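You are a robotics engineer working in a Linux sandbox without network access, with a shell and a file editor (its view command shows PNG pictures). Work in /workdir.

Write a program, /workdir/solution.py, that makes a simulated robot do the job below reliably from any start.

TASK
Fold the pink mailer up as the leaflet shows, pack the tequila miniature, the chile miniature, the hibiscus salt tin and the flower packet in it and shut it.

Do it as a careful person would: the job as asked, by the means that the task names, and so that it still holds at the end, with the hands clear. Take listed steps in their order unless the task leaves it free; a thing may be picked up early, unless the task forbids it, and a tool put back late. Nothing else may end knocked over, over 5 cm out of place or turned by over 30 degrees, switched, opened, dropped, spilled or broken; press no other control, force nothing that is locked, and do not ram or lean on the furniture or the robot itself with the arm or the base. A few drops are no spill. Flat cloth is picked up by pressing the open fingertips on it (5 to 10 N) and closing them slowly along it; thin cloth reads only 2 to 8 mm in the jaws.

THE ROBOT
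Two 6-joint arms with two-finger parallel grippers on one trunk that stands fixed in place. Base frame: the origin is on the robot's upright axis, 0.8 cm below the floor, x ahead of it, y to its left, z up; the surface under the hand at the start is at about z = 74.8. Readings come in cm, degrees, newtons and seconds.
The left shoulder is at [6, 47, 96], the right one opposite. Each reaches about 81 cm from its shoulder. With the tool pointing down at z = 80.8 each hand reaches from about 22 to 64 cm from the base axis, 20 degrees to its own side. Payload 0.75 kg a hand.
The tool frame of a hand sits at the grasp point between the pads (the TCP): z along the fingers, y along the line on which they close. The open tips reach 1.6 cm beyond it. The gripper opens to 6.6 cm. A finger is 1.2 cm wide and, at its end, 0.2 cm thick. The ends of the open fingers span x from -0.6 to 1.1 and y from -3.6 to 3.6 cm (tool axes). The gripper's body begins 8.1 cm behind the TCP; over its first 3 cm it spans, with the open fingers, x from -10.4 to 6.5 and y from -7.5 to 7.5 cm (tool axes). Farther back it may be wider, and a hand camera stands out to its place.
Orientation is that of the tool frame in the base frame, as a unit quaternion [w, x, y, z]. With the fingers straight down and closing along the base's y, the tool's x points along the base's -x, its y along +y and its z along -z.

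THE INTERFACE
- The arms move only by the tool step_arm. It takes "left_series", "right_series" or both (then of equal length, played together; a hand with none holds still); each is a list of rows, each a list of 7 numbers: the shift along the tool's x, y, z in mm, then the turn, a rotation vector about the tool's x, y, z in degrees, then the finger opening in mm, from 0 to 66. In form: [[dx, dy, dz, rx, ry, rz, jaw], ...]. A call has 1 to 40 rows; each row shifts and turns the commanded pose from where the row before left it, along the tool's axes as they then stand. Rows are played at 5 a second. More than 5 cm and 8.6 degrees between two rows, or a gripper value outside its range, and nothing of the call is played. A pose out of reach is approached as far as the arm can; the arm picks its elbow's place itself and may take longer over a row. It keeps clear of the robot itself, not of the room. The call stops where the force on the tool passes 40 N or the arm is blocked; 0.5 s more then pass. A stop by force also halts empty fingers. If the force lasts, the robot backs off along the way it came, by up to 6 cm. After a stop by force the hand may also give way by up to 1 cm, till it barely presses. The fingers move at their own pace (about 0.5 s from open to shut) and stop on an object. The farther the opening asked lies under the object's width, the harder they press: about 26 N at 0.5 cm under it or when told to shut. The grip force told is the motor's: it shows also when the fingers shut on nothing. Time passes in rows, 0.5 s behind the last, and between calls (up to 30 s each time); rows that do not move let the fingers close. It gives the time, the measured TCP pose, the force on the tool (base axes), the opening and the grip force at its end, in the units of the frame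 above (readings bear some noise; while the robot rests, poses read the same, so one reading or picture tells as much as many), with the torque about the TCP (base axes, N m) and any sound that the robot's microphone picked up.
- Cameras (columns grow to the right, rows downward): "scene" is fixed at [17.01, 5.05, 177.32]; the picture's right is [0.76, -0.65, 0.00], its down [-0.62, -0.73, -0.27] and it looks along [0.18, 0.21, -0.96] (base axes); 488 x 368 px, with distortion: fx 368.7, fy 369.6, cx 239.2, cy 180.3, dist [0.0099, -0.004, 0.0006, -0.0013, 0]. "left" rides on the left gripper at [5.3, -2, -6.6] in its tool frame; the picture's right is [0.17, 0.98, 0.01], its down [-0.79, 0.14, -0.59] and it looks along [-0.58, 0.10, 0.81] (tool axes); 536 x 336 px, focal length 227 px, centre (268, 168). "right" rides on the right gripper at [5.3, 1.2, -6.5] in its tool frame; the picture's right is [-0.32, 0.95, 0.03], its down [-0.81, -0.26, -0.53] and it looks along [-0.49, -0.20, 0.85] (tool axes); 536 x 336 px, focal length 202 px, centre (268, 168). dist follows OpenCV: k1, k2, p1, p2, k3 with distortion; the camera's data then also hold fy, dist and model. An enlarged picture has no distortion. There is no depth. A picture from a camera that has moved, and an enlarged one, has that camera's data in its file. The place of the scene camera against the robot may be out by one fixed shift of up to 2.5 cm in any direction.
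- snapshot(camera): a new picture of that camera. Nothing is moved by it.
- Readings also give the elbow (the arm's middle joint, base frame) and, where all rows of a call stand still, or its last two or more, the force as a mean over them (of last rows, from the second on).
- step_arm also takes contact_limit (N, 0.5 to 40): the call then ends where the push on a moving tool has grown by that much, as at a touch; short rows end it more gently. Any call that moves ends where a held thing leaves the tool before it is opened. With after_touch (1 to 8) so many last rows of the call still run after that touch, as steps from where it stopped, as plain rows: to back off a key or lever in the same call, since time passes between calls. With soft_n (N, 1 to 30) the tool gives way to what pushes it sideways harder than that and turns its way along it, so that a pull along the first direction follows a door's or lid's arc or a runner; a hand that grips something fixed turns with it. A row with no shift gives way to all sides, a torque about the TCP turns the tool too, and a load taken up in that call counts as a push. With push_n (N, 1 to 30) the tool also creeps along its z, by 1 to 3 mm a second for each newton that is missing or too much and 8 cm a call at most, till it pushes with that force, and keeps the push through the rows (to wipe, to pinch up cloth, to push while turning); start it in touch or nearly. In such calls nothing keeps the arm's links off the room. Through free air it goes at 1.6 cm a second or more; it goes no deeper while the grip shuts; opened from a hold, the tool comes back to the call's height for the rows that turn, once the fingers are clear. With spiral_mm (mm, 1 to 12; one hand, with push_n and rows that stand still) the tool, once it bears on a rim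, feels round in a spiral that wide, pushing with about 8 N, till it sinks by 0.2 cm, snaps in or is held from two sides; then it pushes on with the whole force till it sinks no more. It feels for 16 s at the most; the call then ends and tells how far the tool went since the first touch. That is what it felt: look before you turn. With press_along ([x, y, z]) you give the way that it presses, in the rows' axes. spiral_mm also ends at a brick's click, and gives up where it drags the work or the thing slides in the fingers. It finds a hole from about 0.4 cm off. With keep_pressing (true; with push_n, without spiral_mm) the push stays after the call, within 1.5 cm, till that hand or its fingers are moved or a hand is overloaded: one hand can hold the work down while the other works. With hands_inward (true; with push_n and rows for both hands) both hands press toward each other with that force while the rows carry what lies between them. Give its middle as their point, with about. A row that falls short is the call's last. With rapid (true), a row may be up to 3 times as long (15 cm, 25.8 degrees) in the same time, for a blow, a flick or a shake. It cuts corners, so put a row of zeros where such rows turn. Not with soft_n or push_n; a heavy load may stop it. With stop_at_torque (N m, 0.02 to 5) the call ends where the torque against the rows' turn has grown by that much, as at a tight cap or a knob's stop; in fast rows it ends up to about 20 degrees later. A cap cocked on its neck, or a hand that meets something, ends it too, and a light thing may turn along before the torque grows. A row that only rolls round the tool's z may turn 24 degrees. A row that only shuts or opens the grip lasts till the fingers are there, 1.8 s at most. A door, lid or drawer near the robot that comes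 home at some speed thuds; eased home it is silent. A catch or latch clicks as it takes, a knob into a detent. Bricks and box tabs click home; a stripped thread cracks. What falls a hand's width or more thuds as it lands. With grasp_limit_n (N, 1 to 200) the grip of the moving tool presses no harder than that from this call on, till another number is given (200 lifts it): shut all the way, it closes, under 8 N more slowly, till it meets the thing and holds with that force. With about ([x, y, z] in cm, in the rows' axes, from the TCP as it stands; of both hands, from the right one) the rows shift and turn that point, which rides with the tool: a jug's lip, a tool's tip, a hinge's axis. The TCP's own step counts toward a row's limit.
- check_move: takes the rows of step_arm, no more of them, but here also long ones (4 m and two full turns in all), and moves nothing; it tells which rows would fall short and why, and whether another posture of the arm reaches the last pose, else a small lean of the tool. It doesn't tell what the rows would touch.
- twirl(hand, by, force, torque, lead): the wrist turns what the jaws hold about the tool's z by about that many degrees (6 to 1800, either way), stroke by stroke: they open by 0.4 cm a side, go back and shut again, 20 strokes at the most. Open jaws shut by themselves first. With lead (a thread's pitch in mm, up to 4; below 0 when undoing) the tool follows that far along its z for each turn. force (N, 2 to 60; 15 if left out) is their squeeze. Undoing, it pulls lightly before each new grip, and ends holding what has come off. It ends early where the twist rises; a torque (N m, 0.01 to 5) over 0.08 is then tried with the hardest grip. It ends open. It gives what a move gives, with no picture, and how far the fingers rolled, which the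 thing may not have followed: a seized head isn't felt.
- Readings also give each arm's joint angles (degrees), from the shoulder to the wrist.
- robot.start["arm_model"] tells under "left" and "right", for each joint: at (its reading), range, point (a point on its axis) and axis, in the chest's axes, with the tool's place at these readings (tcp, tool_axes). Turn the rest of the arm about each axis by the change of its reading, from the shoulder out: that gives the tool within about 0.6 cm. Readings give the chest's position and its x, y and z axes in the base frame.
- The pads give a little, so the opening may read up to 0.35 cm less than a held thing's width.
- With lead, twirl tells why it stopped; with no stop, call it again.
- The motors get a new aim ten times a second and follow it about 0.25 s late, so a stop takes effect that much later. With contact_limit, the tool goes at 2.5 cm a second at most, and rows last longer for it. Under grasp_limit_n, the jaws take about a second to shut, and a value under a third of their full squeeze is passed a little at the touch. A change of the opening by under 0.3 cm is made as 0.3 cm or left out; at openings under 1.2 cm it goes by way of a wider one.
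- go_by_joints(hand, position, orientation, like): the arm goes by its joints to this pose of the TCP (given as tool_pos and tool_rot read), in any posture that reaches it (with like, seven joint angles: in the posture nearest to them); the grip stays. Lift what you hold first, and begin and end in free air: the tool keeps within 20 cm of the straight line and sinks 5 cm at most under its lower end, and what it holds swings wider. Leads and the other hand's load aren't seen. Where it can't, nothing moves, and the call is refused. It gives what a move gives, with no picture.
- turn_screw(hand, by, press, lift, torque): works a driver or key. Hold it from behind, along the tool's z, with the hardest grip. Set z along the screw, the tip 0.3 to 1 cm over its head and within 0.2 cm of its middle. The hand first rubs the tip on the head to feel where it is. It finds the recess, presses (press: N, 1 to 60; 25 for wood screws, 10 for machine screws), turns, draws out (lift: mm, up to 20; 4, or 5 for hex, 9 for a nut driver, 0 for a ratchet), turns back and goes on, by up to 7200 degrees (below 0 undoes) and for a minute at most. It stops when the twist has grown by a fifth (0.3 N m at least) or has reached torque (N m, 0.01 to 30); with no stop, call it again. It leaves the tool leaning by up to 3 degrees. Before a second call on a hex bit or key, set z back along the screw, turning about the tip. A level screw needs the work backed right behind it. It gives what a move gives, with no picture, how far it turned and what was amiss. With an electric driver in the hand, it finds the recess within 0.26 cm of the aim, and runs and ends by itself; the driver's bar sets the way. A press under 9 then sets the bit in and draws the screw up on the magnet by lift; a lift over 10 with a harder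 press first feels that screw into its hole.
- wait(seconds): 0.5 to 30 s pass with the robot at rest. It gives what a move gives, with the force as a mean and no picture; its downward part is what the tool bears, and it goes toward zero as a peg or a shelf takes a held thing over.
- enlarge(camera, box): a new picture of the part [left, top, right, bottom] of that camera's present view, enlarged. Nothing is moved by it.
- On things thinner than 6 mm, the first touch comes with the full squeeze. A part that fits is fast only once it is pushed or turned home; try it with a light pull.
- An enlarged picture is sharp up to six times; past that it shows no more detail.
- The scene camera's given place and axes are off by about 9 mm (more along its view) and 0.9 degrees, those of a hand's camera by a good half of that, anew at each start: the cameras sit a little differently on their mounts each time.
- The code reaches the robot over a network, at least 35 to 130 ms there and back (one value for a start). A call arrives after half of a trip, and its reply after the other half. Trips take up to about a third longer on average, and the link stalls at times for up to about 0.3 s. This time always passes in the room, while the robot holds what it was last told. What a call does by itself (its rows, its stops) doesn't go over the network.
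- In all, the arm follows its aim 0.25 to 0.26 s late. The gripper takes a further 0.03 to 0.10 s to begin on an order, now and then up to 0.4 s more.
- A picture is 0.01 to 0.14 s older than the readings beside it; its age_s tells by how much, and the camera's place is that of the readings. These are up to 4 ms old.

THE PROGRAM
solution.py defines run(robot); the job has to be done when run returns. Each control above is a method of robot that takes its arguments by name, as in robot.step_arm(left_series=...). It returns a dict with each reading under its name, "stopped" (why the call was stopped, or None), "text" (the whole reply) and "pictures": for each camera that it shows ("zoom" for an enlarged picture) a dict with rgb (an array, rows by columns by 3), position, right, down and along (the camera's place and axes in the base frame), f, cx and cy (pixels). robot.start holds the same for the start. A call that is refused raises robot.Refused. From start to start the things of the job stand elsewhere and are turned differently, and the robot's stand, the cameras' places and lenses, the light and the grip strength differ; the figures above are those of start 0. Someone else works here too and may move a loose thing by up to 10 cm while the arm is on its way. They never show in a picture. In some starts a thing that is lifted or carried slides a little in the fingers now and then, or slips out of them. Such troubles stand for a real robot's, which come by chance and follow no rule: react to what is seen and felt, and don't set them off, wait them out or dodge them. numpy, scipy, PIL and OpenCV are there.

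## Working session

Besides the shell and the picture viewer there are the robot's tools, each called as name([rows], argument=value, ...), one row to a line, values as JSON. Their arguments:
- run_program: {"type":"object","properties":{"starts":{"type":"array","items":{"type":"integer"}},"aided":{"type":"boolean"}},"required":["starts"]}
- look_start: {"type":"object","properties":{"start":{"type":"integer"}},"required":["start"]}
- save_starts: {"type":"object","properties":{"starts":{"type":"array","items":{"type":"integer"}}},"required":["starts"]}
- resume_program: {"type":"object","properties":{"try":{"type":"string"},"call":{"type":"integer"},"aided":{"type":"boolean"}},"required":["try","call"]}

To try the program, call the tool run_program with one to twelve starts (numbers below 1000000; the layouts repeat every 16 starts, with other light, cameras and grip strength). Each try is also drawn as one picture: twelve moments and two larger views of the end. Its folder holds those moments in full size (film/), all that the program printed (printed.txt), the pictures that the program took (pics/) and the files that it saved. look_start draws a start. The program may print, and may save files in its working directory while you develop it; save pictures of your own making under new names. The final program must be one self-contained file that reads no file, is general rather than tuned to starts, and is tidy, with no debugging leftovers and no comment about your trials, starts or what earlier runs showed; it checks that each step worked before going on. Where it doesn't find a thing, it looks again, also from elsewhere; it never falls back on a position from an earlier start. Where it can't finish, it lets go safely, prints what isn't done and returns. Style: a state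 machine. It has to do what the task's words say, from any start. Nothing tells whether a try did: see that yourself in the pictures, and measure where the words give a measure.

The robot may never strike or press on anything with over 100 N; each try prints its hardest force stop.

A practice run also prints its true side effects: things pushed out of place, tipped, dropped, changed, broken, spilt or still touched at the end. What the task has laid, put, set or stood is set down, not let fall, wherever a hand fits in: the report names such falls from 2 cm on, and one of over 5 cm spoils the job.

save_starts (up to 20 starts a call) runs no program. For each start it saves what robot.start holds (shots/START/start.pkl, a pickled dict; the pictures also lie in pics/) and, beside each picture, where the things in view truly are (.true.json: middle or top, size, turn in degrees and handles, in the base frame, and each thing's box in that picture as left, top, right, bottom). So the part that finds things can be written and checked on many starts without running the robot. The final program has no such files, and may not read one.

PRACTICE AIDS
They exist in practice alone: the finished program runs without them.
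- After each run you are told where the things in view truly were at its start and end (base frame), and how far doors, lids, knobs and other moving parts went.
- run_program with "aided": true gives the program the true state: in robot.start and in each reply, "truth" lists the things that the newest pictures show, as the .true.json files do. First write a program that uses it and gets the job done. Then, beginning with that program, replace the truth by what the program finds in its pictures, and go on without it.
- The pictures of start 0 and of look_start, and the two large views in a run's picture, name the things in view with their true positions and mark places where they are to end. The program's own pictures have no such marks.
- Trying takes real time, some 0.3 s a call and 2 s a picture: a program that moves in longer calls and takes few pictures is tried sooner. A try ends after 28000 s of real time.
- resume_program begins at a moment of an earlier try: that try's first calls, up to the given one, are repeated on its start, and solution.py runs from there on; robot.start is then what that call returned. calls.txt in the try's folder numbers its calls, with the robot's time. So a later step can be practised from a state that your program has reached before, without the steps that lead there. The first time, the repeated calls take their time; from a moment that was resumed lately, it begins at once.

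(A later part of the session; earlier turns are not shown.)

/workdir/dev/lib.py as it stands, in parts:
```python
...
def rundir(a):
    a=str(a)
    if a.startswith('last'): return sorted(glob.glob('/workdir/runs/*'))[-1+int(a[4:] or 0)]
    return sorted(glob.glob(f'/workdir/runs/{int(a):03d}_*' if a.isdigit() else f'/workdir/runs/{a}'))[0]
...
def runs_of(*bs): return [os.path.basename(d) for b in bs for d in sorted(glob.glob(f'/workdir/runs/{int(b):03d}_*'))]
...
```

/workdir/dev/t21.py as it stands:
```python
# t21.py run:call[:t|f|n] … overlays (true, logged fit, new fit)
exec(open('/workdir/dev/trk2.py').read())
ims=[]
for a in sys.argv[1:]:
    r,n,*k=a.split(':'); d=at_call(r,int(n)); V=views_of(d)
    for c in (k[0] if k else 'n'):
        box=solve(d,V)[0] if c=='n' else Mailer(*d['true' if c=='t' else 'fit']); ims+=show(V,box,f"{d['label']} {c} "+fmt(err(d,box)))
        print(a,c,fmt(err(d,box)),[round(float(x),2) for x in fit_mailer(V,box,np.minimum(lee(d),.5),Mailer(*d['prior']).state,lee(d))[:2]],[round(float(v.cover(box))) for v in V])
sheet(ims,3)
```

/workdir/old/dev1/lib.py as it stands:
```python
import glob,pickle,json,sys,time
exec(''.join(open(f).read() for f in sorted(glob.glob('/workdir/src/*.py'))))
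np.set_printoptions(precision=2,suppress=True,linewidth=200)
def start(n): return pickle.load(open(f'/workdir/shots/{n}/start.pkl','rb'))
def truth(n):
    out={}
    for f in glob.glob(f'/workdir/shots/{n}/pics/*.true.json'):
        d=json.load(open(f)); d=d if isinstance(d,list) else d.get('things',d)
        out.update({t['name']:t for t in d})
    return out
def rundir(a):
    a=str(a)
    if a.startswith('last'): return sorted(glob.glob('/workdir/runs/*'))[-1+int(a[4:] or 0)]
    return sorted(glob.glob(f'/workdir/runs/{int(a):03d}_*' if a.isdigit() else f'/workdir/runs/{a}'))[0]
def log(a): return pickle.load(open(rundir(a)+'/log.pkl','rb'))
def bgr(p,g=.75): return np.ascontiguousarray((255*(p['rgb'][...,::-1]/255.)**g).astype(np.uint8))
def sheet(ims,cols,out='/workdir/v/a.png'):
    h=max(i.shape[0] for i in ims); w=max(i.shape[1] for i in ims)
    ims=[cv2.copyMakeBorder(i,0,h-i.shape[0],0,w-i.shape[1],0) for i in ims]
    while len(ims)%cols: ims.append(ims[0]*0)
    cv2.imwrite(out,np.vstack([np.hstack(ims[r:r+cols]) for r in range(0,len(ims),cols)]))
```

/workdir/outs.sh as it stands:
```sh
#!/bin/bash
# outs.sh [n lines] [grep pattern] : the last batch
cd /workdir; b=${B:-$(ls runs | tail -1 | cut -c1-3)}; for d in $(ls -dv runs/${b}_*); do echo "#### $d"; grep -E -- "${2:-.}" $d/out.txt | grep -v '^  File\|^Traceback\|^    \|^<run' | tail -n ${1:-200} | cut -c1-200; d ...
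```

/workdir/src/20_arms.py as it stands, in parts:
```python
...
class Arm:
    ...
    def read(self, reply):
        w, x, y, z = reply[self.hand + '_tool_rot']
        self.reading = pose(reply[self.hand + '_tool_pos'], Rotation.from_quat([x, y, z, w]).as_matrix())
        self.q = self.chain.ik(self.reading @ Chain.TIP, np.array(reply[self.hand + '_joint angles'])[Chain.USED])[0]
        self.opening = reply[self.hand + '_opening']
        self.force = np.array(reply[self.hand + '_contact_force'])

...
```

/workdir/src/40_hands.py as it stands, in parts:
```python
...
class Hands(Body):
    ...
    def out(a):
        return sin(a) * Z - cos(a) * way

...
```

View /workdir/v/a.png

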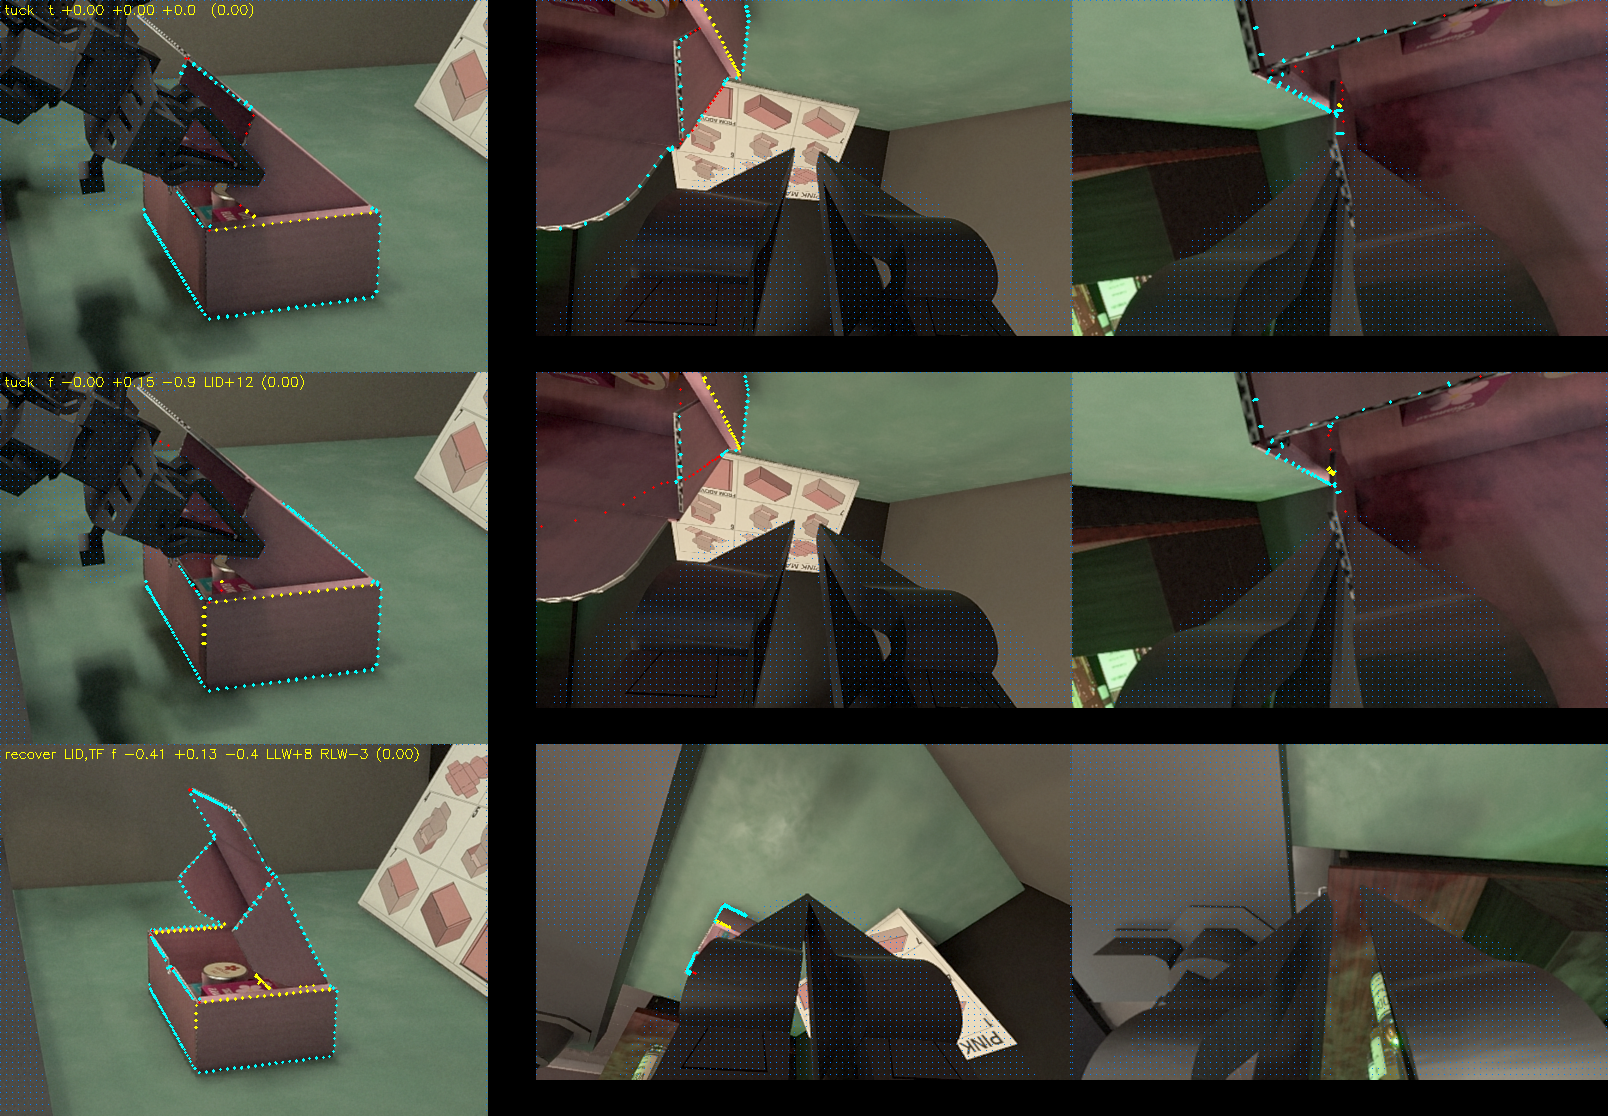

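```bash
cd /workdir && sed -n '/=== back_ear/,/=== front_ear/p' runs/076_start3/out.txt | cut -c1-150 | head -48; echo; sed -n '/=== place/,/=== back_wall/p' runs/076_start13/out.txt | cut -c1-150 | head -90
```

```text
=== back_ear at call 252, 418s, cpu 35
  pinch 0.22
[261] steady: BW=88 | [-0.1  0.7  0.8] 0.73 | err +0.19 -0.03 -0.1 
[268] fold_ear: RBE=84 | [-0.1 -0.  -0.2] 0.73 | err +0.10 -0.06 -0.1 
=== raise_side at call 268, 458s, cpu 38
  land [-0.46 -0.11]
  edge [ 0.18 -0.12]
  seat [ 0.17 -0.13]
  up [3.14 5.  ] -0.52
[279] raise_edge: RWT=5 RIW=4 | [-0.6  0.1 -1.3] 0.71 | err +0.11 -0.04 -0.0 RWT-6 RIW+5
  land [-0.46 -0.12]
  edge [-0.   -0.12]
  seat [ 0.01 -0.12]
  up [3.15 5.16] -0.39
[292] raise_edge: RWT=8 RIW=7 | [ 0.  -0.1 -0.1] 0.71 | err +0.05 -0.04 -0.1 RWT-8 RIW+8
[301] raise_side: ROW=33 RWT=26 RIW=23 | [-0.3  0.4  0.5] 0.64 | err +0.07 -0.02 -0.1 RWT-12 RIW+13
[306] raise_side: RFE=90 RBE=91 ROW=90 RWT=71 RIW=17 | [-0.1 -0.  -0. ] 0.66 | err -0.06 -0.04 -0.3 RWT-7 RIW+8
=== roll_side at call 306, 528s, cpu 49
   >> 307 stopped in row 13 (right hand): the held thing left the tool; the commanded pose is now the measured one
  wall 2.26 [ 9.29 -1.09  1.74]
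  wall 2.08 [ 9.53 -0.99  1.85]
  wall 1.95 [ 9.61 -0.89  1.82]
  wall 1.86 [ 9.65 -0.83  1.79]
  wall 1.58 [ 9.73 -0.74  1.75]
TROUBLE roll_side the right inner wall does not go down
[335] recover: LOW=0 LWT=0 LIW=0 ROW=63 RWT=72 RIW=35 | [ 0.9 -0.4  0.8] 0.64 | err +0.14 -0.03 -0.3 RWT+16 RIW-19
[339] recover: LOW=0 LWT=-0 LIW=-0 ROW=51 RWT=67 RIW=42 | [-0.1  0.   0.2] 0.65 | err +0.03 -0.00 +0.1 ROW-9 RWT+11 RIW-13
[344] raise_side: RFE=90 RBE=90 ROW=80 RWT=73 RIW=35 | [-0.   0.  -0.1] 0.68 | err +0.02 +0.03 -0.1 RFE-41 RWT-13 RIW+14
=== roll_side at call 344, 589s, cpu 65
  wall 0.0 [ 8.14 -0.92  6.06]
  wall 0.0 [ 8.02 -0.78  6.05]
   >> 354 stopped in row 8 (right hand): the force on the tool passed its limit at 44 N (the readings are from after the stop); the commanded pose is 
TROUBLE roll_side stopped in row 8 (right hand): the force on the tool passed its limit at 44 N (the readings are from after the stop); the commanded 
[361] recover: LOW=0 LWT=-0 LIW=-0 ROW=51 RWT=58 RIW=28 | [-0.5  0.5  0.8] 0.65 | err -0.05 +0.01 +0.1 ROW-28
[365] recover: LOW=0 LWT=-0 LIW=-1 ROW=51 RWT=55 RIW=31 | [-0.  -0.1 -0.1] 0.63 | err -0.06 -0.05 -0.2 ROW-29
[370] raise_side: RFE=90 RBE=90 ROW=80 RWT=74 RIW=21 | [ 0.1 -0.1 -0.1] 0.62 | err -0.01 +0.00 -0.1 RWT+15 RIW-17
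=== roll_side at call 370, 638s, cpu 82
   >> 372 stopped in row 4 (right hand): the held thing left the tool; the commanded pose is now the measured one
  wall 0.84 [ 9.84 -1.33  1.1 ]
   >> 376 heard: click, click
  drag 0.93 [ 9.85 -1.24  0.7 ]
[382] roll_side: FW=87 BW=90 ROW=89 RWT=80 RIW=99 | [ 0.2 -0.1  0.1] 0.73 | err -0.08 -0.00 -0.0 
[389] roll_side: RWT=83 RIW=97 | [0.  0.  0.1] 0.75 | err -0.07 +0.02 +0.1 RIW+5
  clicks 2 9.37
=== front_ear at call 389, 659s, cpu 84
=== back_ear at call 408, 697s, cpu 86
[415] fold_ear: LBE=84 | [-0.  -0.   0.2] 0.71 | err -0.02 -0.01 +0.3 
=== raise_side at call 415, 723s, cpu 87

=== place at call 82, 140s, cpu 12
slot (-9.2, 3.1, 0, 0, 90, 90, 0) (24, np.float64(0.9767089393652733))
[87] place:  | [ 0.1 -0.  -0. ] 0.71 | err -0.03 +0.05 +0.2 
  tap 1.29 [-8.94  2.87 -0.02]
[98] place:  | [ 0.2 -0.1 -0.1] 0.71 | err +0.00 +0.05 +0.1 
  tap 0.0 [-9.18  3.11 -0.29]
[108] haul:  | [0.1 0.1 1. ] 0.71 | err -0.08 -0.04 +0.4 
  hauled 0.0 [-9.33  3.16 -0.24]
[112] haul:  | [0.2 0.1 0.1] 0.68 | err -0.02 -0.05 +0.2 
  hauled 0.0 [-9.26  3.14 -0.18]
[116] haul:  | [-0.2 -0.1 -0.4] 0.70 | err -0.02 +0.02 +0.3 
  hauled 0.04 [-9.51  3.48 -0.15]
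  hold -3 1 [67.36146450176788, 55, 0] 3.57
   >> 118 right hand out of reach, approached as far as the arm can: row 15 (row 15: the arm would meet the other arm; short by 2.5 cm and 4.0 degrees
TROUBLE place a pose is out of reach
  hold -3 1 [67.36146450176788, 55, 0] 3.57
   >> 121 right hand out of reach, approached as far as the arm can: row 1 (row 1: the arm would meet the other arm; short by 3.0 cm and 4.0 degrees)
TROUBLE recovering a pose is out of reach
  hold -5 -3 [107.36146450176788, 42, 0] 4.01
  out 1.29 [-9.68  3.26  2.09]
[141] recover:  | [ 0.1 -0.   1.7] 0.70 | err -0.19 -0.14 +0.1 
[145] recover:  | [-0.1 -0.  -0.1] 0.70 | err -0.26 -0.14 -0.2 
=== lift_lid at call 145, 222s, cpu 16
[154] lift_lid:  | [0.1 0.3 0.2] 0.77 | err -0.22 -0.19 +0.2 
  land [-0.18 -0.1 ]
  land [-0.56 -0.05]
  land [-0.57 -0.22]
  edge [-0.03 -0.21]
  seat [-0.03 -0.25]
  up [3.34 9.71] -0.28
[173] raise_edge: LID=7 | [ 0.1 -0.2  0.3] 0.77 | err -0.14 -0.20 +0.0 
=== front_wall at call 175, 261s, cpu 18
[185] front_wall:  | [0.2 0.4 0.2] 0.71 | err -0.16 -0.11 +0.1 
  land [-0.16 -0.11]
  land [-0.55 -0.11]
  edge [-0.02 -0.14]
  seat [-0.01 -0.14]
   >> 199 stopped in row 37 (left hand): the force on the tool passed its limit at 40 N (the readings are from after the stop); the commanded pose is 
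TROUBLE front_wall stopped in row 37 (left hand): the force on the tool passed its limit at 40 N (the readings are from after the stop); the commanded
[206] recover: FW=0 | [0.1 0.2 0.4] 0.75 | err -0.08 -0.08 +0.1 
[210] recover: FW=1 | [-0.1 -0.1 -0.1] 0.77 | err -0.17 -0.19 +0.0 
[214] front_wall:  | [0.1 0.1 0.1] 0.72 | err -0.11 -0.10 +0.2 
  land [-0.65 -0.14]
  edge [-0.65 -0.13]
  edge [-0.3  -0.13]
  edge [-0.07 -0.13]
  seat [-0.05 -0.13]
  up [0.18 1.5 ] 0.0
[229] raise_edge: FW=3 | [ 0. -0.  0.] 0.73 | err -0.10 -0.08 +0.1 
  land [-0.69 -0.11]
  edge [-0.47 -0.05]
  edge [-0.06 -0.11]
  seat [-0.04 -0.12]
  up [0.22 1.54] -0.02
[243] raise_edge: FW=3 | [0.  0.1 0.4] 0.74 | err -0.09 -0.09 +0.3 
  land [-0.55 -0.12]
  edge [-0.53 -0.12]
  edge [-0.53 -0.13]
  edge [-0.03 -0.02]
  seat [-0.04 -0.12]
  up [0.39 1.73] -0.14
[258] raise_edge: FW=6 | [ 0.  -0.   0.1] 0.70 | err -0.10 -0.10 +0.2 
  land [-0.65  0.05]
  land [-0.63  0.05]
  land [-0.58  0.04]
   >> 267 stopped in row 1 (right hand): the force on the tool passed its limit at 40 N (the readings are from after the stop); the commanded pose is 
TROUBLE front_wall stopped in row 1 (right hand): the force on the tool passed its limit at 40 N (the readings are from after the stop); the commanded
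[274] recover: FW=5 | [ 0. -0. -0.] 0.73 | err -0.10 -0.08 +0.3 
[278] recover: FW=5 | [-0.1 -0.1 -0. ] 0.76 | err -0.19 -0.18 +0.1 
[282] front_wall:  | [0.1 0.1 0.1] 0.71 | err -0.13 -0.09 +0.2 
  land [-0.41 -0.11]
  edge [ 0.03 -0.12]
  seat [ 0.04 -0.12]
  up [1.89 3.26] -0.79
[295] raise_edge: FW=19 | [ 0.  0. -0.] 0.67 | err -0.12 -0.08 +0.2 
[300] front_wall: FW=134 | [-0.1 -0.  -0.3] 0.66 | err -0.18 -0.11 -0.1 
[307] front_wall: FW=140 LFE=-8 RFE=-9 | [ 0.1  0.9 -0.3] 0.63 | err -0.14 -0.04 -0.1 
=== back_wall at call 307, 434s, cpu 35
```

```bash
cd /workdir && sed -n '/=== raise_side/,/=== roll_side/p' runs/076_start13/out.txt | cut -c1-150 | head -20; echo; sed -n '/=== place/,/=== lift_lid/p' runs/076_start14/out.txt | cut -c1-90 | head -44 | paste - - ; echo; B=076 ./outs.sh 30 "^  wall|clicks" | cut -c1-12 | tr -d '\n' | sed 's/####/\n/g; s/  wall//g'; echo; B=076 ./outs.sh 30 "^  tap" | cut -c1-10 | tr -d '\n' | sed 's/####/\n/g; s/  tap//g'
```

```text
=== raise_side at call 396, 631s, cpu 57
  land [-0.44 -0.1 ]
  edge [ 0.03 -0.13]
  seat [ 0.03 -0.13]
  up [3.36 4.93] -0.7
[410] raise_edge: RWT=7 RIW=11 | [-0.5  0.  -1.2] 0.75 | err +0.04 -0.05 +0.2 RWT+5 RIW-3
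   >> 416 stopped in row 8 (right hand): the force on the tool passed its limit at 47 N (the readings are from after the stop); the commanded pose is 
TROUBLE raise_side stopped in row 8 (right hand): the force on the tool passed its limit at 47 N (the readings are from after the stop); the commanded
[423] recover: LOW=-0 LWT=-0 LIW=1 ROW=-0 RWT=7 RIW=13 | [0.  0.2 1.4] 0.75 | err +0.05 -0.06 +0.1 RWT+4
[427] recover: LOW=-0 LWT=-1 LIW=2 ROW=-1 RWT=6 RIW=14 | [0. 0. 0.] 0.76 | err +0.06 -0.02 +0.3 
[436] raise_side: ROW=35 RWT=20 RIW=23 | [-0.1  0.  -0.2] 0.71 | err +0.06 -0.03 +0.2 RWT+6 RIW-7
[441] raise_side: RFE=89 RBE=90 ROW=91 RWT=74 RIW=22 | [-0.1  0.  -0.3] 0.65 | err -0.03 -0.05 -0.1 RWT+8 RIW-11
=== roll_side at call 441, 716s, cpu 80
=== raise_side at call 491, 806s, cpu 85
  land [-0.43 -0.28]
  edge [ 0.15 -0.27]
  seat [ 0.2  -0.28]
  up [3.45 5.25] -0.48
[503] raise_edge: LWT=7 LIW=11 | [0.3 0.2 0.7] 0.69 | err -0.06 -0.02 +0.2 LWT-7 LIW+9
[512] raise_side: LOW=33 LWT=24 LIW=20 | [ 0.4  0.4 -0.7] 0.63 | err -0.02 -0.00 -0.0 LWT-9 LIW+9

=== place at call 101, 164s, cpu 13	slot (-9.2, 3.1, 0, 0, 90, -90, 0) (24, np.float64(0.9853615742121434))
[106] place:  | [-0.1  0.   0.1] 0.83 | err +0.07 +0.02 -0.0 	  tap 1.3 [-9.27  3.31  0.12]
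[115] place:  | [0. 0. 0.] 0.83 | err +0.07 +0.04 +0.0 	  tap 1.3 [-9.32  3.34  0.13]
[126] place:  | [-0.1 -0.  -0. ] 0.85 | err +0.11 +0.01 -0.0 	  tap 1.3 [-9.59  3.33  0.14]
[135] place:  | [0. 0. 0.] 0.84 | err +0.06 -0.00 +0.0 	  tap 1.3 [-9.51  3.35  0.14]
[145] place:  | [-0.1 -0.   0. ] 0.85 | err +0.10 +0.01 +0.1 	  tap 1.3 [-9.34  3.27  0.14]
[156] place:  | [-0.  0. -0.] 0.84 | err +0.09 +0.02 +0.1 	  tap 1.3 [-8.96  3.16  0.14]
[164] place:  | [-0.  0. -0.] 0.84 | err +0.09 +0.03 +0.1 	  tap 1.3 [-9.34  3.17  0.15]
[173] place:  | [0.1 0.  0.1] 0.84 | err +0.06 +0.01 +0.1 	  tap 1.3 [-9.04  3.13  0.14]
[183] place:  | [0. 0. 0.] 0.84 | err +0.07 +0.01 +0.0 	  tap 1.3 [-9.38  2.86  0.13]
TROUBLE place the fingertips miss the slot	[197] recover:  | [ 0. -0. -0.] 0.84 | err +0.08 -0.02 +0.1 
[201] recover:  | [0. 0. 0.] 0.86 | err +0.07 +0.03 -0.0 	slot (-9.2, 3.1, 0, 0, 90, -90, 0) (24, np.float64(0.9844948320417377))
[205] place:  | [ 0. -0.  0.] 0.84 | err +0.09 -0.01 +0.2 	  tap 1.3 [-9.37  3.1   0.13]
[216] place:  | [-0.  0. -0.] 0.84 | err +0.09 -0.01 +0.1 	  tap 0.0 [-8.93  3.14 -0.18]
[223] haul:  | [-0.  -0.1  0. ] 0.84 | err +0.11 -0.02 -0.0 	  hauled 0.02 [-9.06  3.14 -0.13]
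[227] haul:  | [-0.1 -0.1 -0.1] 0.81 | err +0.07 -0.04 +0.1 	  hauled 0.04 [-9.11  3.1  -0.1 ]
[231] haul:  | [-0.  -0.2 -0.4] 0.84 | err +0.06 -0.04 +0.1 	  hauled 0.05 [-9.1   3.1  -0.12]
  hold 5 -3 [87.39400311893206, 42, 0] 3.66	  out 1.3 [-9.29  3.14  1.48]
[244] place:  | [-0.1 -0.1 -0.1] 0.82 | err +0.05 -0.16 -0.1 	=== place at call 244, 324s, cpu 19
=== lift_lid at call 244, 324s, cpu 19	


 runs/07 0.84   clicks 2 9 0.84   clicks 2 9
 runs/07 0.84  0.84   clicks 2 9 0.84   clicks 2 1
 runs/07 0.84   clicks 2 9 0.81   clicks 2 9
 runs/07 2.26  2.08  1.95  1.86  1.58  0.0 [ 0.0 [ 0.84   clicks 2 9 2.01  1.27  0.84   clicks 2 9
 runs/07 0.83   clicks 2 9 0.83   clicks 2 9
 runs/07 0.83  0.82   clicks 2 1 1.73  0.82   clicks 2 9
 runs/07 0.84   clicks 2 9 1.88  0.82   clicks 2 9
 runs/07 0.81  0.81  0.81  0.81  0.81   clicks 2 9 0.84  0.84   clicks 2 9
 runs/07 0.82   clicks 2 9 0.86   clicks 2 9
 runs/07 0.84  0.82   clicks 2 9 0.84  0.82   clicks 2 911:15

 runs/ 0.11
 runs/ 0.0 
 runs/ 1.27 0.0 
 runs/ 0.0 
 runs/ 0.04
 runs/ 1.29 1.29 1.29 1.29 1.29 1.29 1.29 1.29 0.07
 runs/ 0.0 
 runs/ 0.0 
 runs/ 1.29 0.0 
 runs/ 1.3  1.3  1.3  1.3  1.3  1.3  1.3  1.3  1.3  1.3  0.0 11:15
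```

```bash
cd /workdir && sed -n '/=== pack/,/=== wings/p' runs/076_start8/out.txt | cut -c1-150 | head -40; sed -n '/=== pack/,/=== wings/p' runs/076_start10/out.txt | cut -c1-150 | sed -n 17,40p; sed -n '/=== pack/,/=== wings/p' runs/076_start0/out.txt | cut -c1-150 | sed -n 25,50p
```

```text
=== pack at call 478, 796s, cpu 70
pack tequila miniature [41.3 56.4 88. ] 2.86
  confirm teq 0.8 [ 0.  0. -2.]
  confirm teq 0.74 [ 0.  0. -0.]
  grasp tequila miniature 4.01
  confirm teq 0.74 [ 0.  -0.2  2. ]
  down 4.01 [ 0.03 -0.02  0.19  0.17 -0.14 -0.32]
[499] pack:  | [ 0.   0.  -0.2] 0.72 | err -0.09 +0.12 -0.4 
=== pack at call 499, 828s, cpu 71
pack chile miniature [ 44.28 -21.51 120.  ] 2.81
  confirm chi 0.82 [-0.1  0.  -0. ]
  confirm chi 0.47 [-4.21 -4.21 49.  ]
TROUBLE pack the chile miniature is not where it was
[513] recover:  | [-0.1  0.   0.2] 0.77 | err -0.14 +0.15 -0.1 
[517] recover:  | [ 0.1 -0.  -0.2] 0.75 | err -0.09 +0.15 -0.3 
pack chile miniature [ 50.08 -23.14 169.  ] -0.47
aside chile miniature [ 50.08 -23.14 169.  ] -0.18
  rake 2.65 [ 45.08 -23.14]
  confirm chi 0.79 [ -2.73   1.67 -49.  ]
TROUBLE pack the chile miniature is not where it was
[525] recover:  | [-0.1  0.1  0.2] 0.75 | err -0.13 +0.18 -0.0 
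[529] recover:  | [ 0.1 -0.  -0.2] 0.77 | err -0.09 +0.16 -0.3 
pack chile miniature [ 52.44 -25.3  120.  ] 0.69
  confirm chi 0.8 [-0.  0. -2.]
  confirm chi 0.76 [0. 0. 0.]
  grasp chile miniature 4.1
  confirm chi 0.78 [-2.  -0.3 -2. ]
TROUBLE pack the chile miniature is not where it was
[545] recover:  | [-0.   0.   0.1] 0.76 | err -0.12 +0.18 -0.1 
[549] recover:  | [ 0.1 -0.  -0.1] 0.76 | err -0.08 +0.17 -0.3 
pack chile miniature [ 53.64 -26.93 116.  ] -0.56
aside chile miniature [ 53.64 -26.93 116.  ] 0.47
  to [ 44.5 -21.5 146. ]
  confirm chi 0.77 [2.2 0.1 0. ]
  confirm chi 0.77 [ 0.  -0.1  2. ]
  grasp chile miniature 4.14
  confirm chi 0.79 [-0.  -0.3 -2. ]
  down 4.14 [ 0.32 -0.23 -0.02 -0.15 -0.58  0.08]
  confirm chi 0.89 [ 0.3 -0.4 -0. ]
=== pack at call 568, 905s, cpu 76
=== pack at call 539, 929s, cpu 104
pack hibiscus salt tin [ 52.3 -20.3   0. ] 2.71
  confirm hib 0.8 [-0.2  0.2  0. ]
  confirm hib 0.68 [-5.2 -2.2  0. ]
TROUBLE pack the hibiscus salt tin is not where it was
[552] recover:  | [-0.  -0.  -0.2] 0.83 | err +0.02 +0.02 -0.0 
[556] recover:  | [ 0. -0. -0.] 0.81 | err +0.01 +0.05 -0.2 
pack hibiscus salt tin [ 46.9 -22.3   0. ] 2.34
  confirm hib 0.75 [5.4 2.2 0. ]
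TROUBLE pack the hibiscus salt tin is not where it was
[564] recover:  | [-0. -0.  0.] 0.83 | err +0.02 +0.02 +0.0 
[568] recover:  | [-0.  -0.  -0.1] 0.81 | err -0.01 +0.05 -0.3 
pack hibiscus salt tin [ 52.3 -20.1   0. ] 2.71
  confirm hib 0.79 [-0.2  0.   0. ]
  confirm hib 0.64 [0.  0.1 0. ]
  grasp hibiscus salt tin 4.47
  confirm hib 0.59 [-0.1  0.1  0. ]
  down 4.47 [ 0.02 -0.02 -0.13 -0.11  0.23  0.01]
[587] pack:  | [-0.   0.   0.1] 0.79 | err -0.02 +0.02 -0.0 
=== pack at call 587, 987s, cpu 107
pack flower packet [ 41.3   55.77 -36.  ] 2.29
  confirm flo 0.89 [0. 0. 0.]
  confirm flo 0.87 [0. 0. 0.]
  grasp flower packet 4.11
=== pack at call 512, 877s, cpu 79
pack flower packet [58.5  42.37 75.  ] 2.1
  confirm flo 0.81 [  0.3  -1.5 -88. ]
TROUBLE pack the flower packet is not where it was
[521] recover:  | [ 0.  -0.   0.1] 0.83 | err +0.16 +0.03 +0.1 
[525] recover:  | [ 0.  0. -0.] 0.83 | err +0.18 +0.03 +0.1 
pack flower packet [ 60.02  42.28 -13.  ] 0.78
  confirm flo 0.8 [ 0.3  0.  -2. ]
  confirm flo 0.75 [ 0.2  0.1 -2. ]
TROUBLE pack the left hand cannot reach [60.5 42.3 77.5]
[537] recover:  | [ 0. -0. -0.] 0.83 | err +0.17 +0.02 +0.1 
[541] recover:  | [-0.  -0.   0.1] 0.82 | err +0.15 +0.02 +0.2 
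pack flower packet [ 60.53  42.25 -17.  ] 1.47
  confirm flo 0.84 [-0.5 -0.   4. ]
  confirm flo 0.76 [ 0.5 -0.1 -2. ]
  grasp flower packet 4.75
  confirm flo 0.78 [ 0.  -0.3 -2. ]
  down 4.75 [ 0.07  0.05  0.17 -0.31 -0.22  0.17]
[563] pack:  | [-0.  0.  0.] 0.83 | err +0.10 +0.03 +0.2 
=== pack at call 563, 963s, cpu 95
[567] pack:  | [ 0.   0.  -0.2] 0.83 | err +0.16 +0.04 +0.0 
=== wings at call 567, 968s, cpu 95
```

```bash
cd /workdir && cat dev/tips.py; python3 dev/tips.py 076_start13 right 215 230 | cut -c1-170; python3 dev/tips.py 076_start13 left 222 227 | cut -c1-170; B=076 ./outs.sh 30 "raise_edge: FW" | cut -c1-24 | tr -d '\n' | sed 's/####/\n/g; s/\[[0-9]*\] raise_edge://g'; python3 dev/t21.py 076_start13:229:f 076_start13:258:f
```

```text
# tips.py RUN hand from to : tip in the mailer frame after each call
exec(open('/workdir/dev/lib.py').read())
r=sys.argv[1]; j=rig(r); a=getattr(j,sys.argv[2]); M=pickle.load(open(rundir(r)+'/mot.pkl','rb')); L=[e for e in log(r) if e['box']]
for m in M:
    m=m[a.side>0]
    if int(sys.argv[3])<=m['n']<=int(sys.argv[4]):
        e=min(L,key=lambda e:abs(int(e['tag'].split('#')[1])-m['n'])); B=inv(e.get('true',e['box'])[0]); s=[a.side,1,1]
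        f=lambda q:apply(B,a.chain.fk(q+a.offset)[:3,3])*s
        print(m['n'],f(m['q']),'goal',f(m['goal']),'cmd',f(m['cmd']),'F',(B[:3,:3]@m['force']*s).round(0))
215 [  2.75 -11.63   1.55] goal [  2.93 -11.09   2.24] cmd [  2.95 -10.9    1.95] F [-4. -9.  2.]
216 [  2.91 -11.39   0.09] goal [  2.93 -11.04   0.64] cmd [  2.93 -10.63   0.37] F [ -5. -10.   5.]
217 [  2.99 -11.02   0.23] goal [  2.93 -11.04   0.64] cmd [  3.28 -10.11   1.74] F [ 2.  3. -3.]
218 [  2.75 -11.4    0.11] goal [  2.93 -11.04   0.64] cmd [  3.06 -10.81   1.63] F [ 5. 10. -4.]
219 [  2.81 -11.36   0.26] goal [  2.93 -11.04   0.64] cmd [  3.35 -10.26   2.17] F [ 2.  1. -4.]
220 [  2.95 -11.09   0.09] goal [  2.93 -11.04  -0.06] cmd [  3.13 -10.73  -0.32] F [ -7. -14.  14.]
221 [  2.94 -11.01   0.08] goal [  2.91 -10.47  -0.06] cmd [ 2.1  -9.47 -0.23] F [ -8. -23.  19.]
222 [  2.96 -10.75   0.08] goal [  2.91 -10.47   0.04] cmd [ 2.07 -9.14  0.46] F [ -4. -16.  11.]
223 [  2.95 -10.48   0.1 ] goal [  2.91 -10.47   0.14] cmd [ 2.04 -8.82  1.15] F [ 1. -5.  5.]
224 [  2.96 -10.45   0.1 ] goal [  2.91 -10.47  -0.06] cmd [ 2.04 -9.67 -0.76] F [ -3. -16.  19.]
225 [  2.89 -10.25   2.02] goal [ 2.91 -7.93  5.38] cmd [ 1.88 -7.43  5.28] F [ 8.  0. -6.]
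226 [  2.81 -12.23   2.59] goal [  2.91 -11.97   3.24] cmd [  2.94 -11.77   2.96] F [-4. -8.  2.]
230 [  2.9  -11.45   1.4 ] goal [  2.92 -11.06   2.15] cmd [  2.94 -10.89   1.86] F [ -5. -10.   3.]
222 [-1.92 -1.38  0.47] goal [-1.58 -1.12  0.1 ] cmd [ 0.51 -1.23 -2.18] F [-0.  7. 25.]
223 [-1.92 -1.37  0.47] goal [-1.58 -1.12  0.1 ] cmd [ 0.51 -1.23 -2.18] F [-2.  6. 24.]
224 [-1.93 -1.37  0.47] goal [-1.58 -1.12  0.1 ] cmd [ 0.51 -1.23 -2.18] F [-2.  6. 23.]
225 [-1.9  -1.37  0.48] goal [-1.58 -1.12  0.1 ] cmd [ 0.51 -1.23 -2.18] F [-2.  7. 24.]
226 [-1.91 -1.39  0.48] goal [-1.58 -1.12  0.1 ] cmd [ 0.51 -1.23 -2.18] F [-2.  7. 24.]

 runs/076_start0 FW=2 | FW=18 
 runs/076_start1 FW=-1  FW=-1  FW=-0  FW=1 | FW=20 
 runs/076_start2 FW=14  FW=18 
 runs/076_start3 FW=17 
 runs/076_start5 FW=19 
 runs/076_start7 FW=16 
 runs/076_start8 FW=13  FW=13  FW=24 
 runs/076_start10 FW=0 | FW=3 | FW=19 
 runs/076_start13 FW=3 | FW=3 | FW=6 | FW=19 
 runs/076_start14 FW=-0  FW=6 | FW=20 11:18076_start13:229:f f -0.10 -0.08 +0.1  (0.00) [366.59, 0.73] [268, 309, 200]
076_start13:258:f f -0.10 -0.10 +0.2  (0.00) [376.08, 0.7] [268, 310, 231]
```

View /workdir/v/a.png

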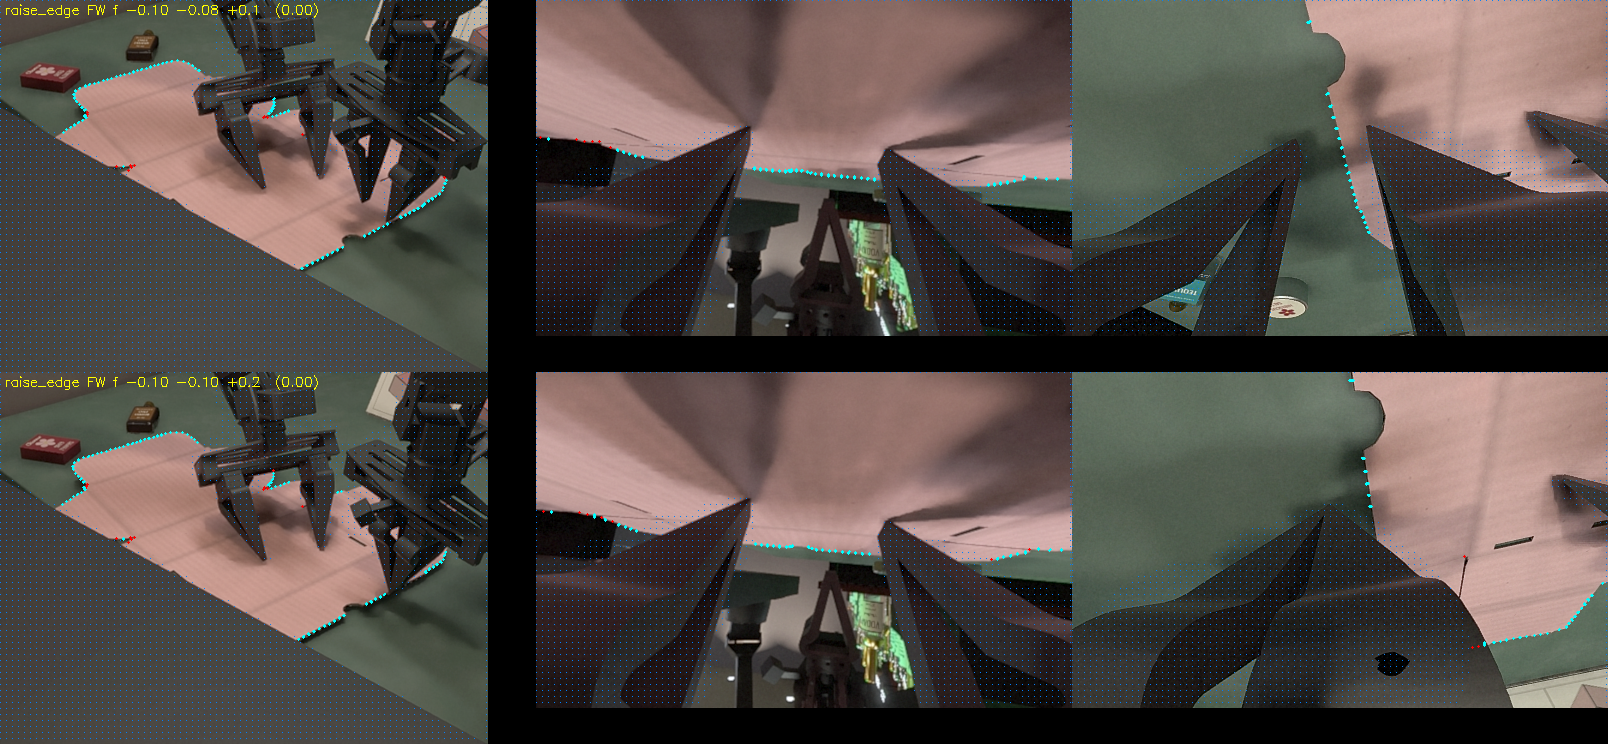

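```bash
cd /workdir && cat > /tmp/t.py <<'E'
exec(open('/workdir/dev/lib.py').read())
for r in runs_of(76):
    T=open(rundir(r)+'/out.txt').read().split('\n'); M={m[0]['n']:m for m in pickle.load(open(rundir(r)+'/mot.pkl','rb'))}
    for a,b in zip(T,T[1:]):
        if 'raise_edge: FW' in b:
            n=int(b[1:b.index(']')])-4; m=M[n][1]; print(r[9:],n,a.strip()[:24].ljust(24),b.split()[2].ljust(6),'q',m['q'].round(),'lag',(m['cmd']-m['q']).round(1),'F',m['force'].round())
E
python3 /tmp/t.py | sed 's/  */ /g'; sed -n 225p runs/076_start13/calls.txt | cut -c1-300
```

```text
0 192 up [2.99 3.97] -1.09 FW=2 q [54. 38. 84. 17. 41. 55.] lag [-0.4 -0.8 0.4 0.3 -0.2 -0.4] F [ 7. 9. -3.]
0 206 up [1.48 3.87] -0.09 FW=18 q [52. 39. 81. 13. 47. 57.] lag [ 1.4 -0.5 0. 0.7 -2.2 0.1] F [ 3. -4. 5.]
1 192 up [2.93 3.9 ] -1.1 FW=-1 q [56. 38. 84. 11. 39. 57.] lag [-0.4 -1. 0.5 0.5 -0.6 -0.5] F [ 6. 10. -4.]
1 204 up [2.9 3.9] -1.08 FW=-1 q [57. 39. 81. 7. 43. 61.] lag [-0.5 -0.8 0.3 0.7 -0.4 -0.6] F [ 3. 6. -2.]
1 217 up [2.95 3.87] -1.14 FW=-0 q [55. 36. 91. 15. 33. 52.] lag [-0.5 -1. 0.4 0.5 -0.4 -0.4] F [ 4. 8. -4.]
1 229 up [3.12 3.88] -1.24 FW=1 q [57. 41. 78. 5. 47. 63.] lag [-0.4 -1.1 0.6 0.1 -0.4 -0.4] F [ 5. 9. -3.]
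1 243 up [1.89 3.42] -0.69 FW=20 q [55. 39. 83. 10. 40. 56.] lag [ 1.2 -1.3 0.5 0.7 -1.4 -0. ] F [ 6. 3. -2.]
10 202 up [2.92 3.93] -1.08 FW=0 q [56. 39. 84. 11. 39. 62.] lag [-0.3 -1.1 0.6 -0. -0.3 -0.5] F [ 5. 10. -2.]
10 215 up [2.89 3.83] -1.13 FW=3 q [56. 41. 80. 8. 44. 65.] lag [-0.4 -1.3 0.8 0.3 -0.8 -0.4] F [ 5. 10. -4.]
10 228 up [1.7 3.81] -0.3 FW=19 q [53. 36. 91. 14. 35. 57.] lag [ 1.3 -0.8 0.1 0.8 -1.4 -0.2] F [ 3. -2. 3.]
13 225 up [0.18 1.5 ] 0.0 FW=3 q [51. 44. 83. 13. 41. 52.] lag [ 1.9 -2.4 -1.4 1.9 -1.2 -0.3] F [ 8. -1. -6.]
13 239 up [0.22 1.54] -0.02 FW=3 q [52. 45. 79. 9. 46. 55.] lag [ 1.7 -2.6 -0.9 2.5 -1.7 -0.8] F [ 5. -3. -4.]
13 254 up [0.39 1.73] -0.14 FW=6 q [50. 41. 88. 18. 37. 45.] lag [ 2.1 -2.4 -0.9 1.8 -1.7 -0.2] F [ 6. -5. -5.]
13 291 up [1.89 3.26] -0.79 FW=19 q [52. 43. 81. 14. 40. 51.] lag [ 1.5 -1.3 -0.1 0.9 -0.3 -0. ] F [ 8. 3. -3.]
14 284 up [2.93 3.89] -1.11 FW=-0 q [54. 38. 86. 20. 37. 54.] lag [-0.5 -1.1 0.6 -0. -0.5 -0.4] F [ 5. 10. -4.]
14 301 up [2.88 3.75] -1.18 FW=6 q [54. 39. 83. 16. 41. 57.] lag [-0.4 -1.1 0.4 0.3 -0.2 -0.6] F [ 7. 10. -4.]
14 317 up [1.87 3.63] -0.55 FW=20 q [51. 35. 93. 23. 32. 48.] lag [ 1.1 -1. -0. 0.6 -0.9 -0.3] F [ 6. 3. -2.]
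2 215 up [1.18 3.49] -0.08 FW=14 q [50. 37. 87. 20. 41. 49.] lag [ 1.6 -0.9 -0.2 0.7 -2.2 0.5] F [ 2. -7. 5.]
2 228 up [1.59 4.01] -0.08 FW=18 q [50. 38. 83. 17. 45. 53.] lag [ 1.6 -0.7 0.3 0.9 -2.1 0. ] F [ 3. -5. 7.]
3 163 up [1.5 3.91] -0.09 FW=17 q [55. 39. 85. 10. 38. 55.] lag [ 1.4 -0.8 0.1 0.5 -2.3 -0. ] F [ 2. -2. 2.]
5 167 up [1.92 4.29] -0.14 FW=19 q [53. 37. 87. 15. 37. 53.] lag [ 1.2 -0.3 0. 0.6 -1.6 -0.3] F [ 3. -3. 4.]
7 272 up [1.34 3.65] -0.12 FW=16 q [53. 39. 84. 14. 40. 55.] lag [ 1.6 -0.8 0.1 0.6 -2.3 -0.3] F [ 2. -6. 6.]
8 198 up [0.78 2.81] -0.09 FW=13 q [52. 39. 86. 13. 42. 53.] lag [ 1.5 -1.5 -0.1 1.6 -2.8 -0.9] F [ 2. -8. 1.]
8 211 up [1.13 3.36] -0.11 FW=13 q [53. 40. 82. 10. 46. 56.] lag [ 1.5 -1. -0.1 1.3 -2.3 -0.6] F [ 1. -7. 4.]
8 223 up [2.2 3.34] -0.98 FW=24 q [52. 37. 91. 18. 35. 48.] lag [ 1. -1.5 0.6 0.9 -0.8 -0.8] F [ 6. 4. -6.]
225 329.2 s step_arm
```

```bash
cd /workdir && cat dev/scoops.py | head -20; python3 dev/scoops.py 76 | sed 's/  */ /g' | cut -c1-150 | grep -v LID | head -60;  B=075 ./outs.sh 30 "raise_edge: FW" | cut -c1-24 | tr -d '\n' | sed 's/####/\n/g; s/\[[0-9]*\] raise_edge://g'; B=076 ./outs.sh 30 "raise_edge: LID" | cut -c1-24 | tr -d '\n' | sed 's/#### runs.076_/;/g; s/\[[0-9]*\] raise_edge://g'
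```

```text
exec(open('/workdir/dev/lib.py').read())
for r in runs_of(*sys.argv[1:]):
    T=open(rundir(r)+'/out.txt').read().split('\n'); M={m[0]['n']:m for m in pickle.load(open(rundir(r)+'/mot.pkl','rb'))}; L={int(e['tag'].split('#')[1]):e for e in log(r) if 'true' in e}; st=''
    for i,l in enumerate(T):
        if l.startswith('==='): st=l.split()[1]
        if 'raise_edge:' in l:
            n=int(l[1:l.index(']')]); B=inv(L[n]['true'][0])[:3,:3]; mv=list(L[n]['moved'])[0]; h=0 if mv=='lid' or 'left' in mv else 1
            seat=[t for t in T[:i] if 'seat' in t][-1]; up=[t for t in T[:i] if '  up' in t][-1]
            print(r[:3],r[9:],mv[:5],seat[7:],'F',(B@M[n-5][h]['force']).round(),up.split()[-1],l.split(':')[1].split('|')[0])
076 0 front [-0.1 -0.25] F [ -4. -15. 10.] -1.09 FW=2 
076 0 front [-0.11 -0.24] F [ -3. -15. 11.] -0.09 FW=18 
076 0 right [ 0.24 -0.25] F [-5. 5. -4.] -0.97 RWT=4 RIW=4 
076 0 right [ 0.11 -0.24] F [-1. 5. -0.] -0.51 RWT=11 RIW=10 
076 0 left [-0.03 -0.21] F [ 1. 6. -2.] -0.67 LWT=5 LIW=6 
076 1 front [-0.01 -0.27] F [ -2. -13. 10.] -1.1 FW=-1 
076 1 front [-0.01 -0.27] F [ 0. -5. 10.] -1.08 FW=-1 
076 1 front [ 0.05 -0.26] F [ -2. -14. 11.] -1.14 FW=-0 
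076 1 front [ 0.02 -0.11] F [ -2. -13. 14.] -1.24 FW=1 
076 1 front [-0.02 -0.28] F [ -3. -16. 10.] -0.69 FW=20 
076 1 right [ 0.18 -0.27] F [-4. 7. 0.] -0.82 RWT=8 RIW=11 
076 1 left [ 0.01 -0.21] F [-3. 4. -1.] -0.6 LWT=7 LIW=10 
076 10 front [-0.08 -0.18] F [ -2. -14. 11.] -1.08 FW=0 
076 10 front [-0.08 -0.17] F [ -1. -10. 11.] -1.13 FW=3 
076 10 front [-0.05 -0.16] F [ -2. -13. 8.] -0.3 FW=19 
076 10 right [ 0.02 -0.2 ] F [-3. 7. -0.] -0.82 RWT=8 RIW=9 
076 10 left [ 0.11 -0.28] F [ 0. 6. -2.] -0.71 LWT=8 LIW=10 
076 13 front [-0.05 -0.13] F [ -3. -16. 19.] 0.0 FW=3 
076 13 front [-0.04 -0.12] F [ -7. -20. 18.] -0.02 FW=3 
076 13 front [-0.04 -0.12] F [ -3. -13. 17.] -0.14 FW=6 
076 13 front [ 0.04 -0.12] F [ -5. -18. 12.] -0.79 FW=19 
076 13 right [ 0.03 -0.13] F [-2. 7. -1.] -0.7 RWT=7 RIW=11 
076 13 left [ 0.2 -0.28] F [-1. 6. -2.] -0.48 LWT=7 LIW=11 
076 14 front [-0.11 -0.29] F [ -3. -16. 9.] -1.11 FW=-0 
076 14 front [-0.11 -0.26] F [ -3. -17. 10.] -1.18 FW=6 
076 14 front [-0.16 -0.28] F [ -3. -17. 11.] -0.55 FW=20 
076 14 right [-0.11 -0.3 ] F [-4. 6. -4.] -1.06 RWT=5 RIW=2 
076 14 right [-0.09 -0.27] F [-2. 6. 2.] -0.5 RWT=12 RIW=8 
076 14 left [ 0.07 -0.18] F [ 2. 6. -3.] -0.82 LWT=3 LIW=6 
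076 14 left [-0.01 -0.2 ] F [ 2. 6. -4.] -0.72 LWT=5 LIW=8 
076 2 front [-0.13 -0.24] F [-0. -7. 9.] -0.08 FW=14 
076 2 front [-0.13 -0.23] F [ -4. -15. 9.] -0.08 FW=18 
076 2 right [ 0.09 -0.24] F [-6. 7. -4.] -1.06 RWT=6 RIW=2 
076 2 right [ 0.03 -0.24] F [-1. 5. 4.] -0.5 RWT=13 RIW=9 
076 2 left [ 0.07 -0.27] F [-3. 3. -0.] -0.49 LWT=10 LIW=12 
076 3 front [-0.11 -0.19] F [ -1. -13. 10.] -0.09 FW=17 
076 3 right [ 0.17 -0.13] F [-2. 6. -1.] -0.52 RWT=5 RIW=4 
076 3 right [ 0.01 -0.12] F [-1. 4. 1.] -0.39 RWT=8 RIW=7 
076 3 left [ 0.11 -0.21] F [-1. 3. -2.] -0.5 LWT=8 LIW=10 
076 5 front [-0.08 -0.26] F [ -2. -12. 10.] -0.14 FW=19 
076 5 right [ 0.05 -0.25] F [-6. 5. -6.] -0.98 RWT=4 RIW=4 
076 5 right [ 0.06 -0.23] F [-3. 7. -1.] -0.57 RWT=9 RIW=12 
076 5 left [ 0.2 -0.12] F [-2. 6. -0.] -0.47 LWT=8 LIW=10 
076 7 front [-0.03 -0.24] F [ -3. -14. 10.] -0.12 FW=16 
076 7 right [-0.02 -0.22] F [-1. 6. 0.] -0.75 RWT=9 RIW=9 
076 7 left [ 0.22 -0.2 ] F [-0. 6. -1.] -0.35 LWT=8 LIW=9 
076 8 front [-0.06 -0.24] F [ -0. -10. 9.] -0.09 FW=13 
076 8 front [-0.05 -0.25] F [ -3. -15. 12.] -0.11 FW=13 
076 8 front [-0.14 -0.24] F [ -3. -14. 13.] -0.98 FW=24 
076 8 right [ 0. -0.24] F [-5. 6. -4.] -1.17 RWT=3 RIW=7 
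076 8 right [-0.08 -0.21] F [0. 5. 3.] -0.65 RWT=8 RIW=13 
076 8 left [ 0.05 -0.21] F [-0. 6. -2.] -0.36 LWT=7 LIW=10 

 runs/075_start4 FW=16 
 runs/075_start6 FW=14  FW=15 
 runs/075_start9 FW=15 
 runs/075_start10 FW=13  FW=14  FW=24 
 runs/075_start11 FW=12  FW=14  FW=90 
 runs/075_start12 FW=5 | FW=15 
 runs/075_start13 FW=8 | FW=5 | FW=16 
 runs/075_start15 FW=14  FW=14  FW=26 
 runs/075_start16 FW=15 
 runs/075_start18 FW=20 11:18;start0 LID=8 ;start1 LID=5 ;start2 LID=8 ;start3 LID=8 ;start5 LID=7 ;start7 LID=8 ;start8 LID=9 ;start10 LID=7 ;start13 LID=7 ;start14 LID=8 11:18
```

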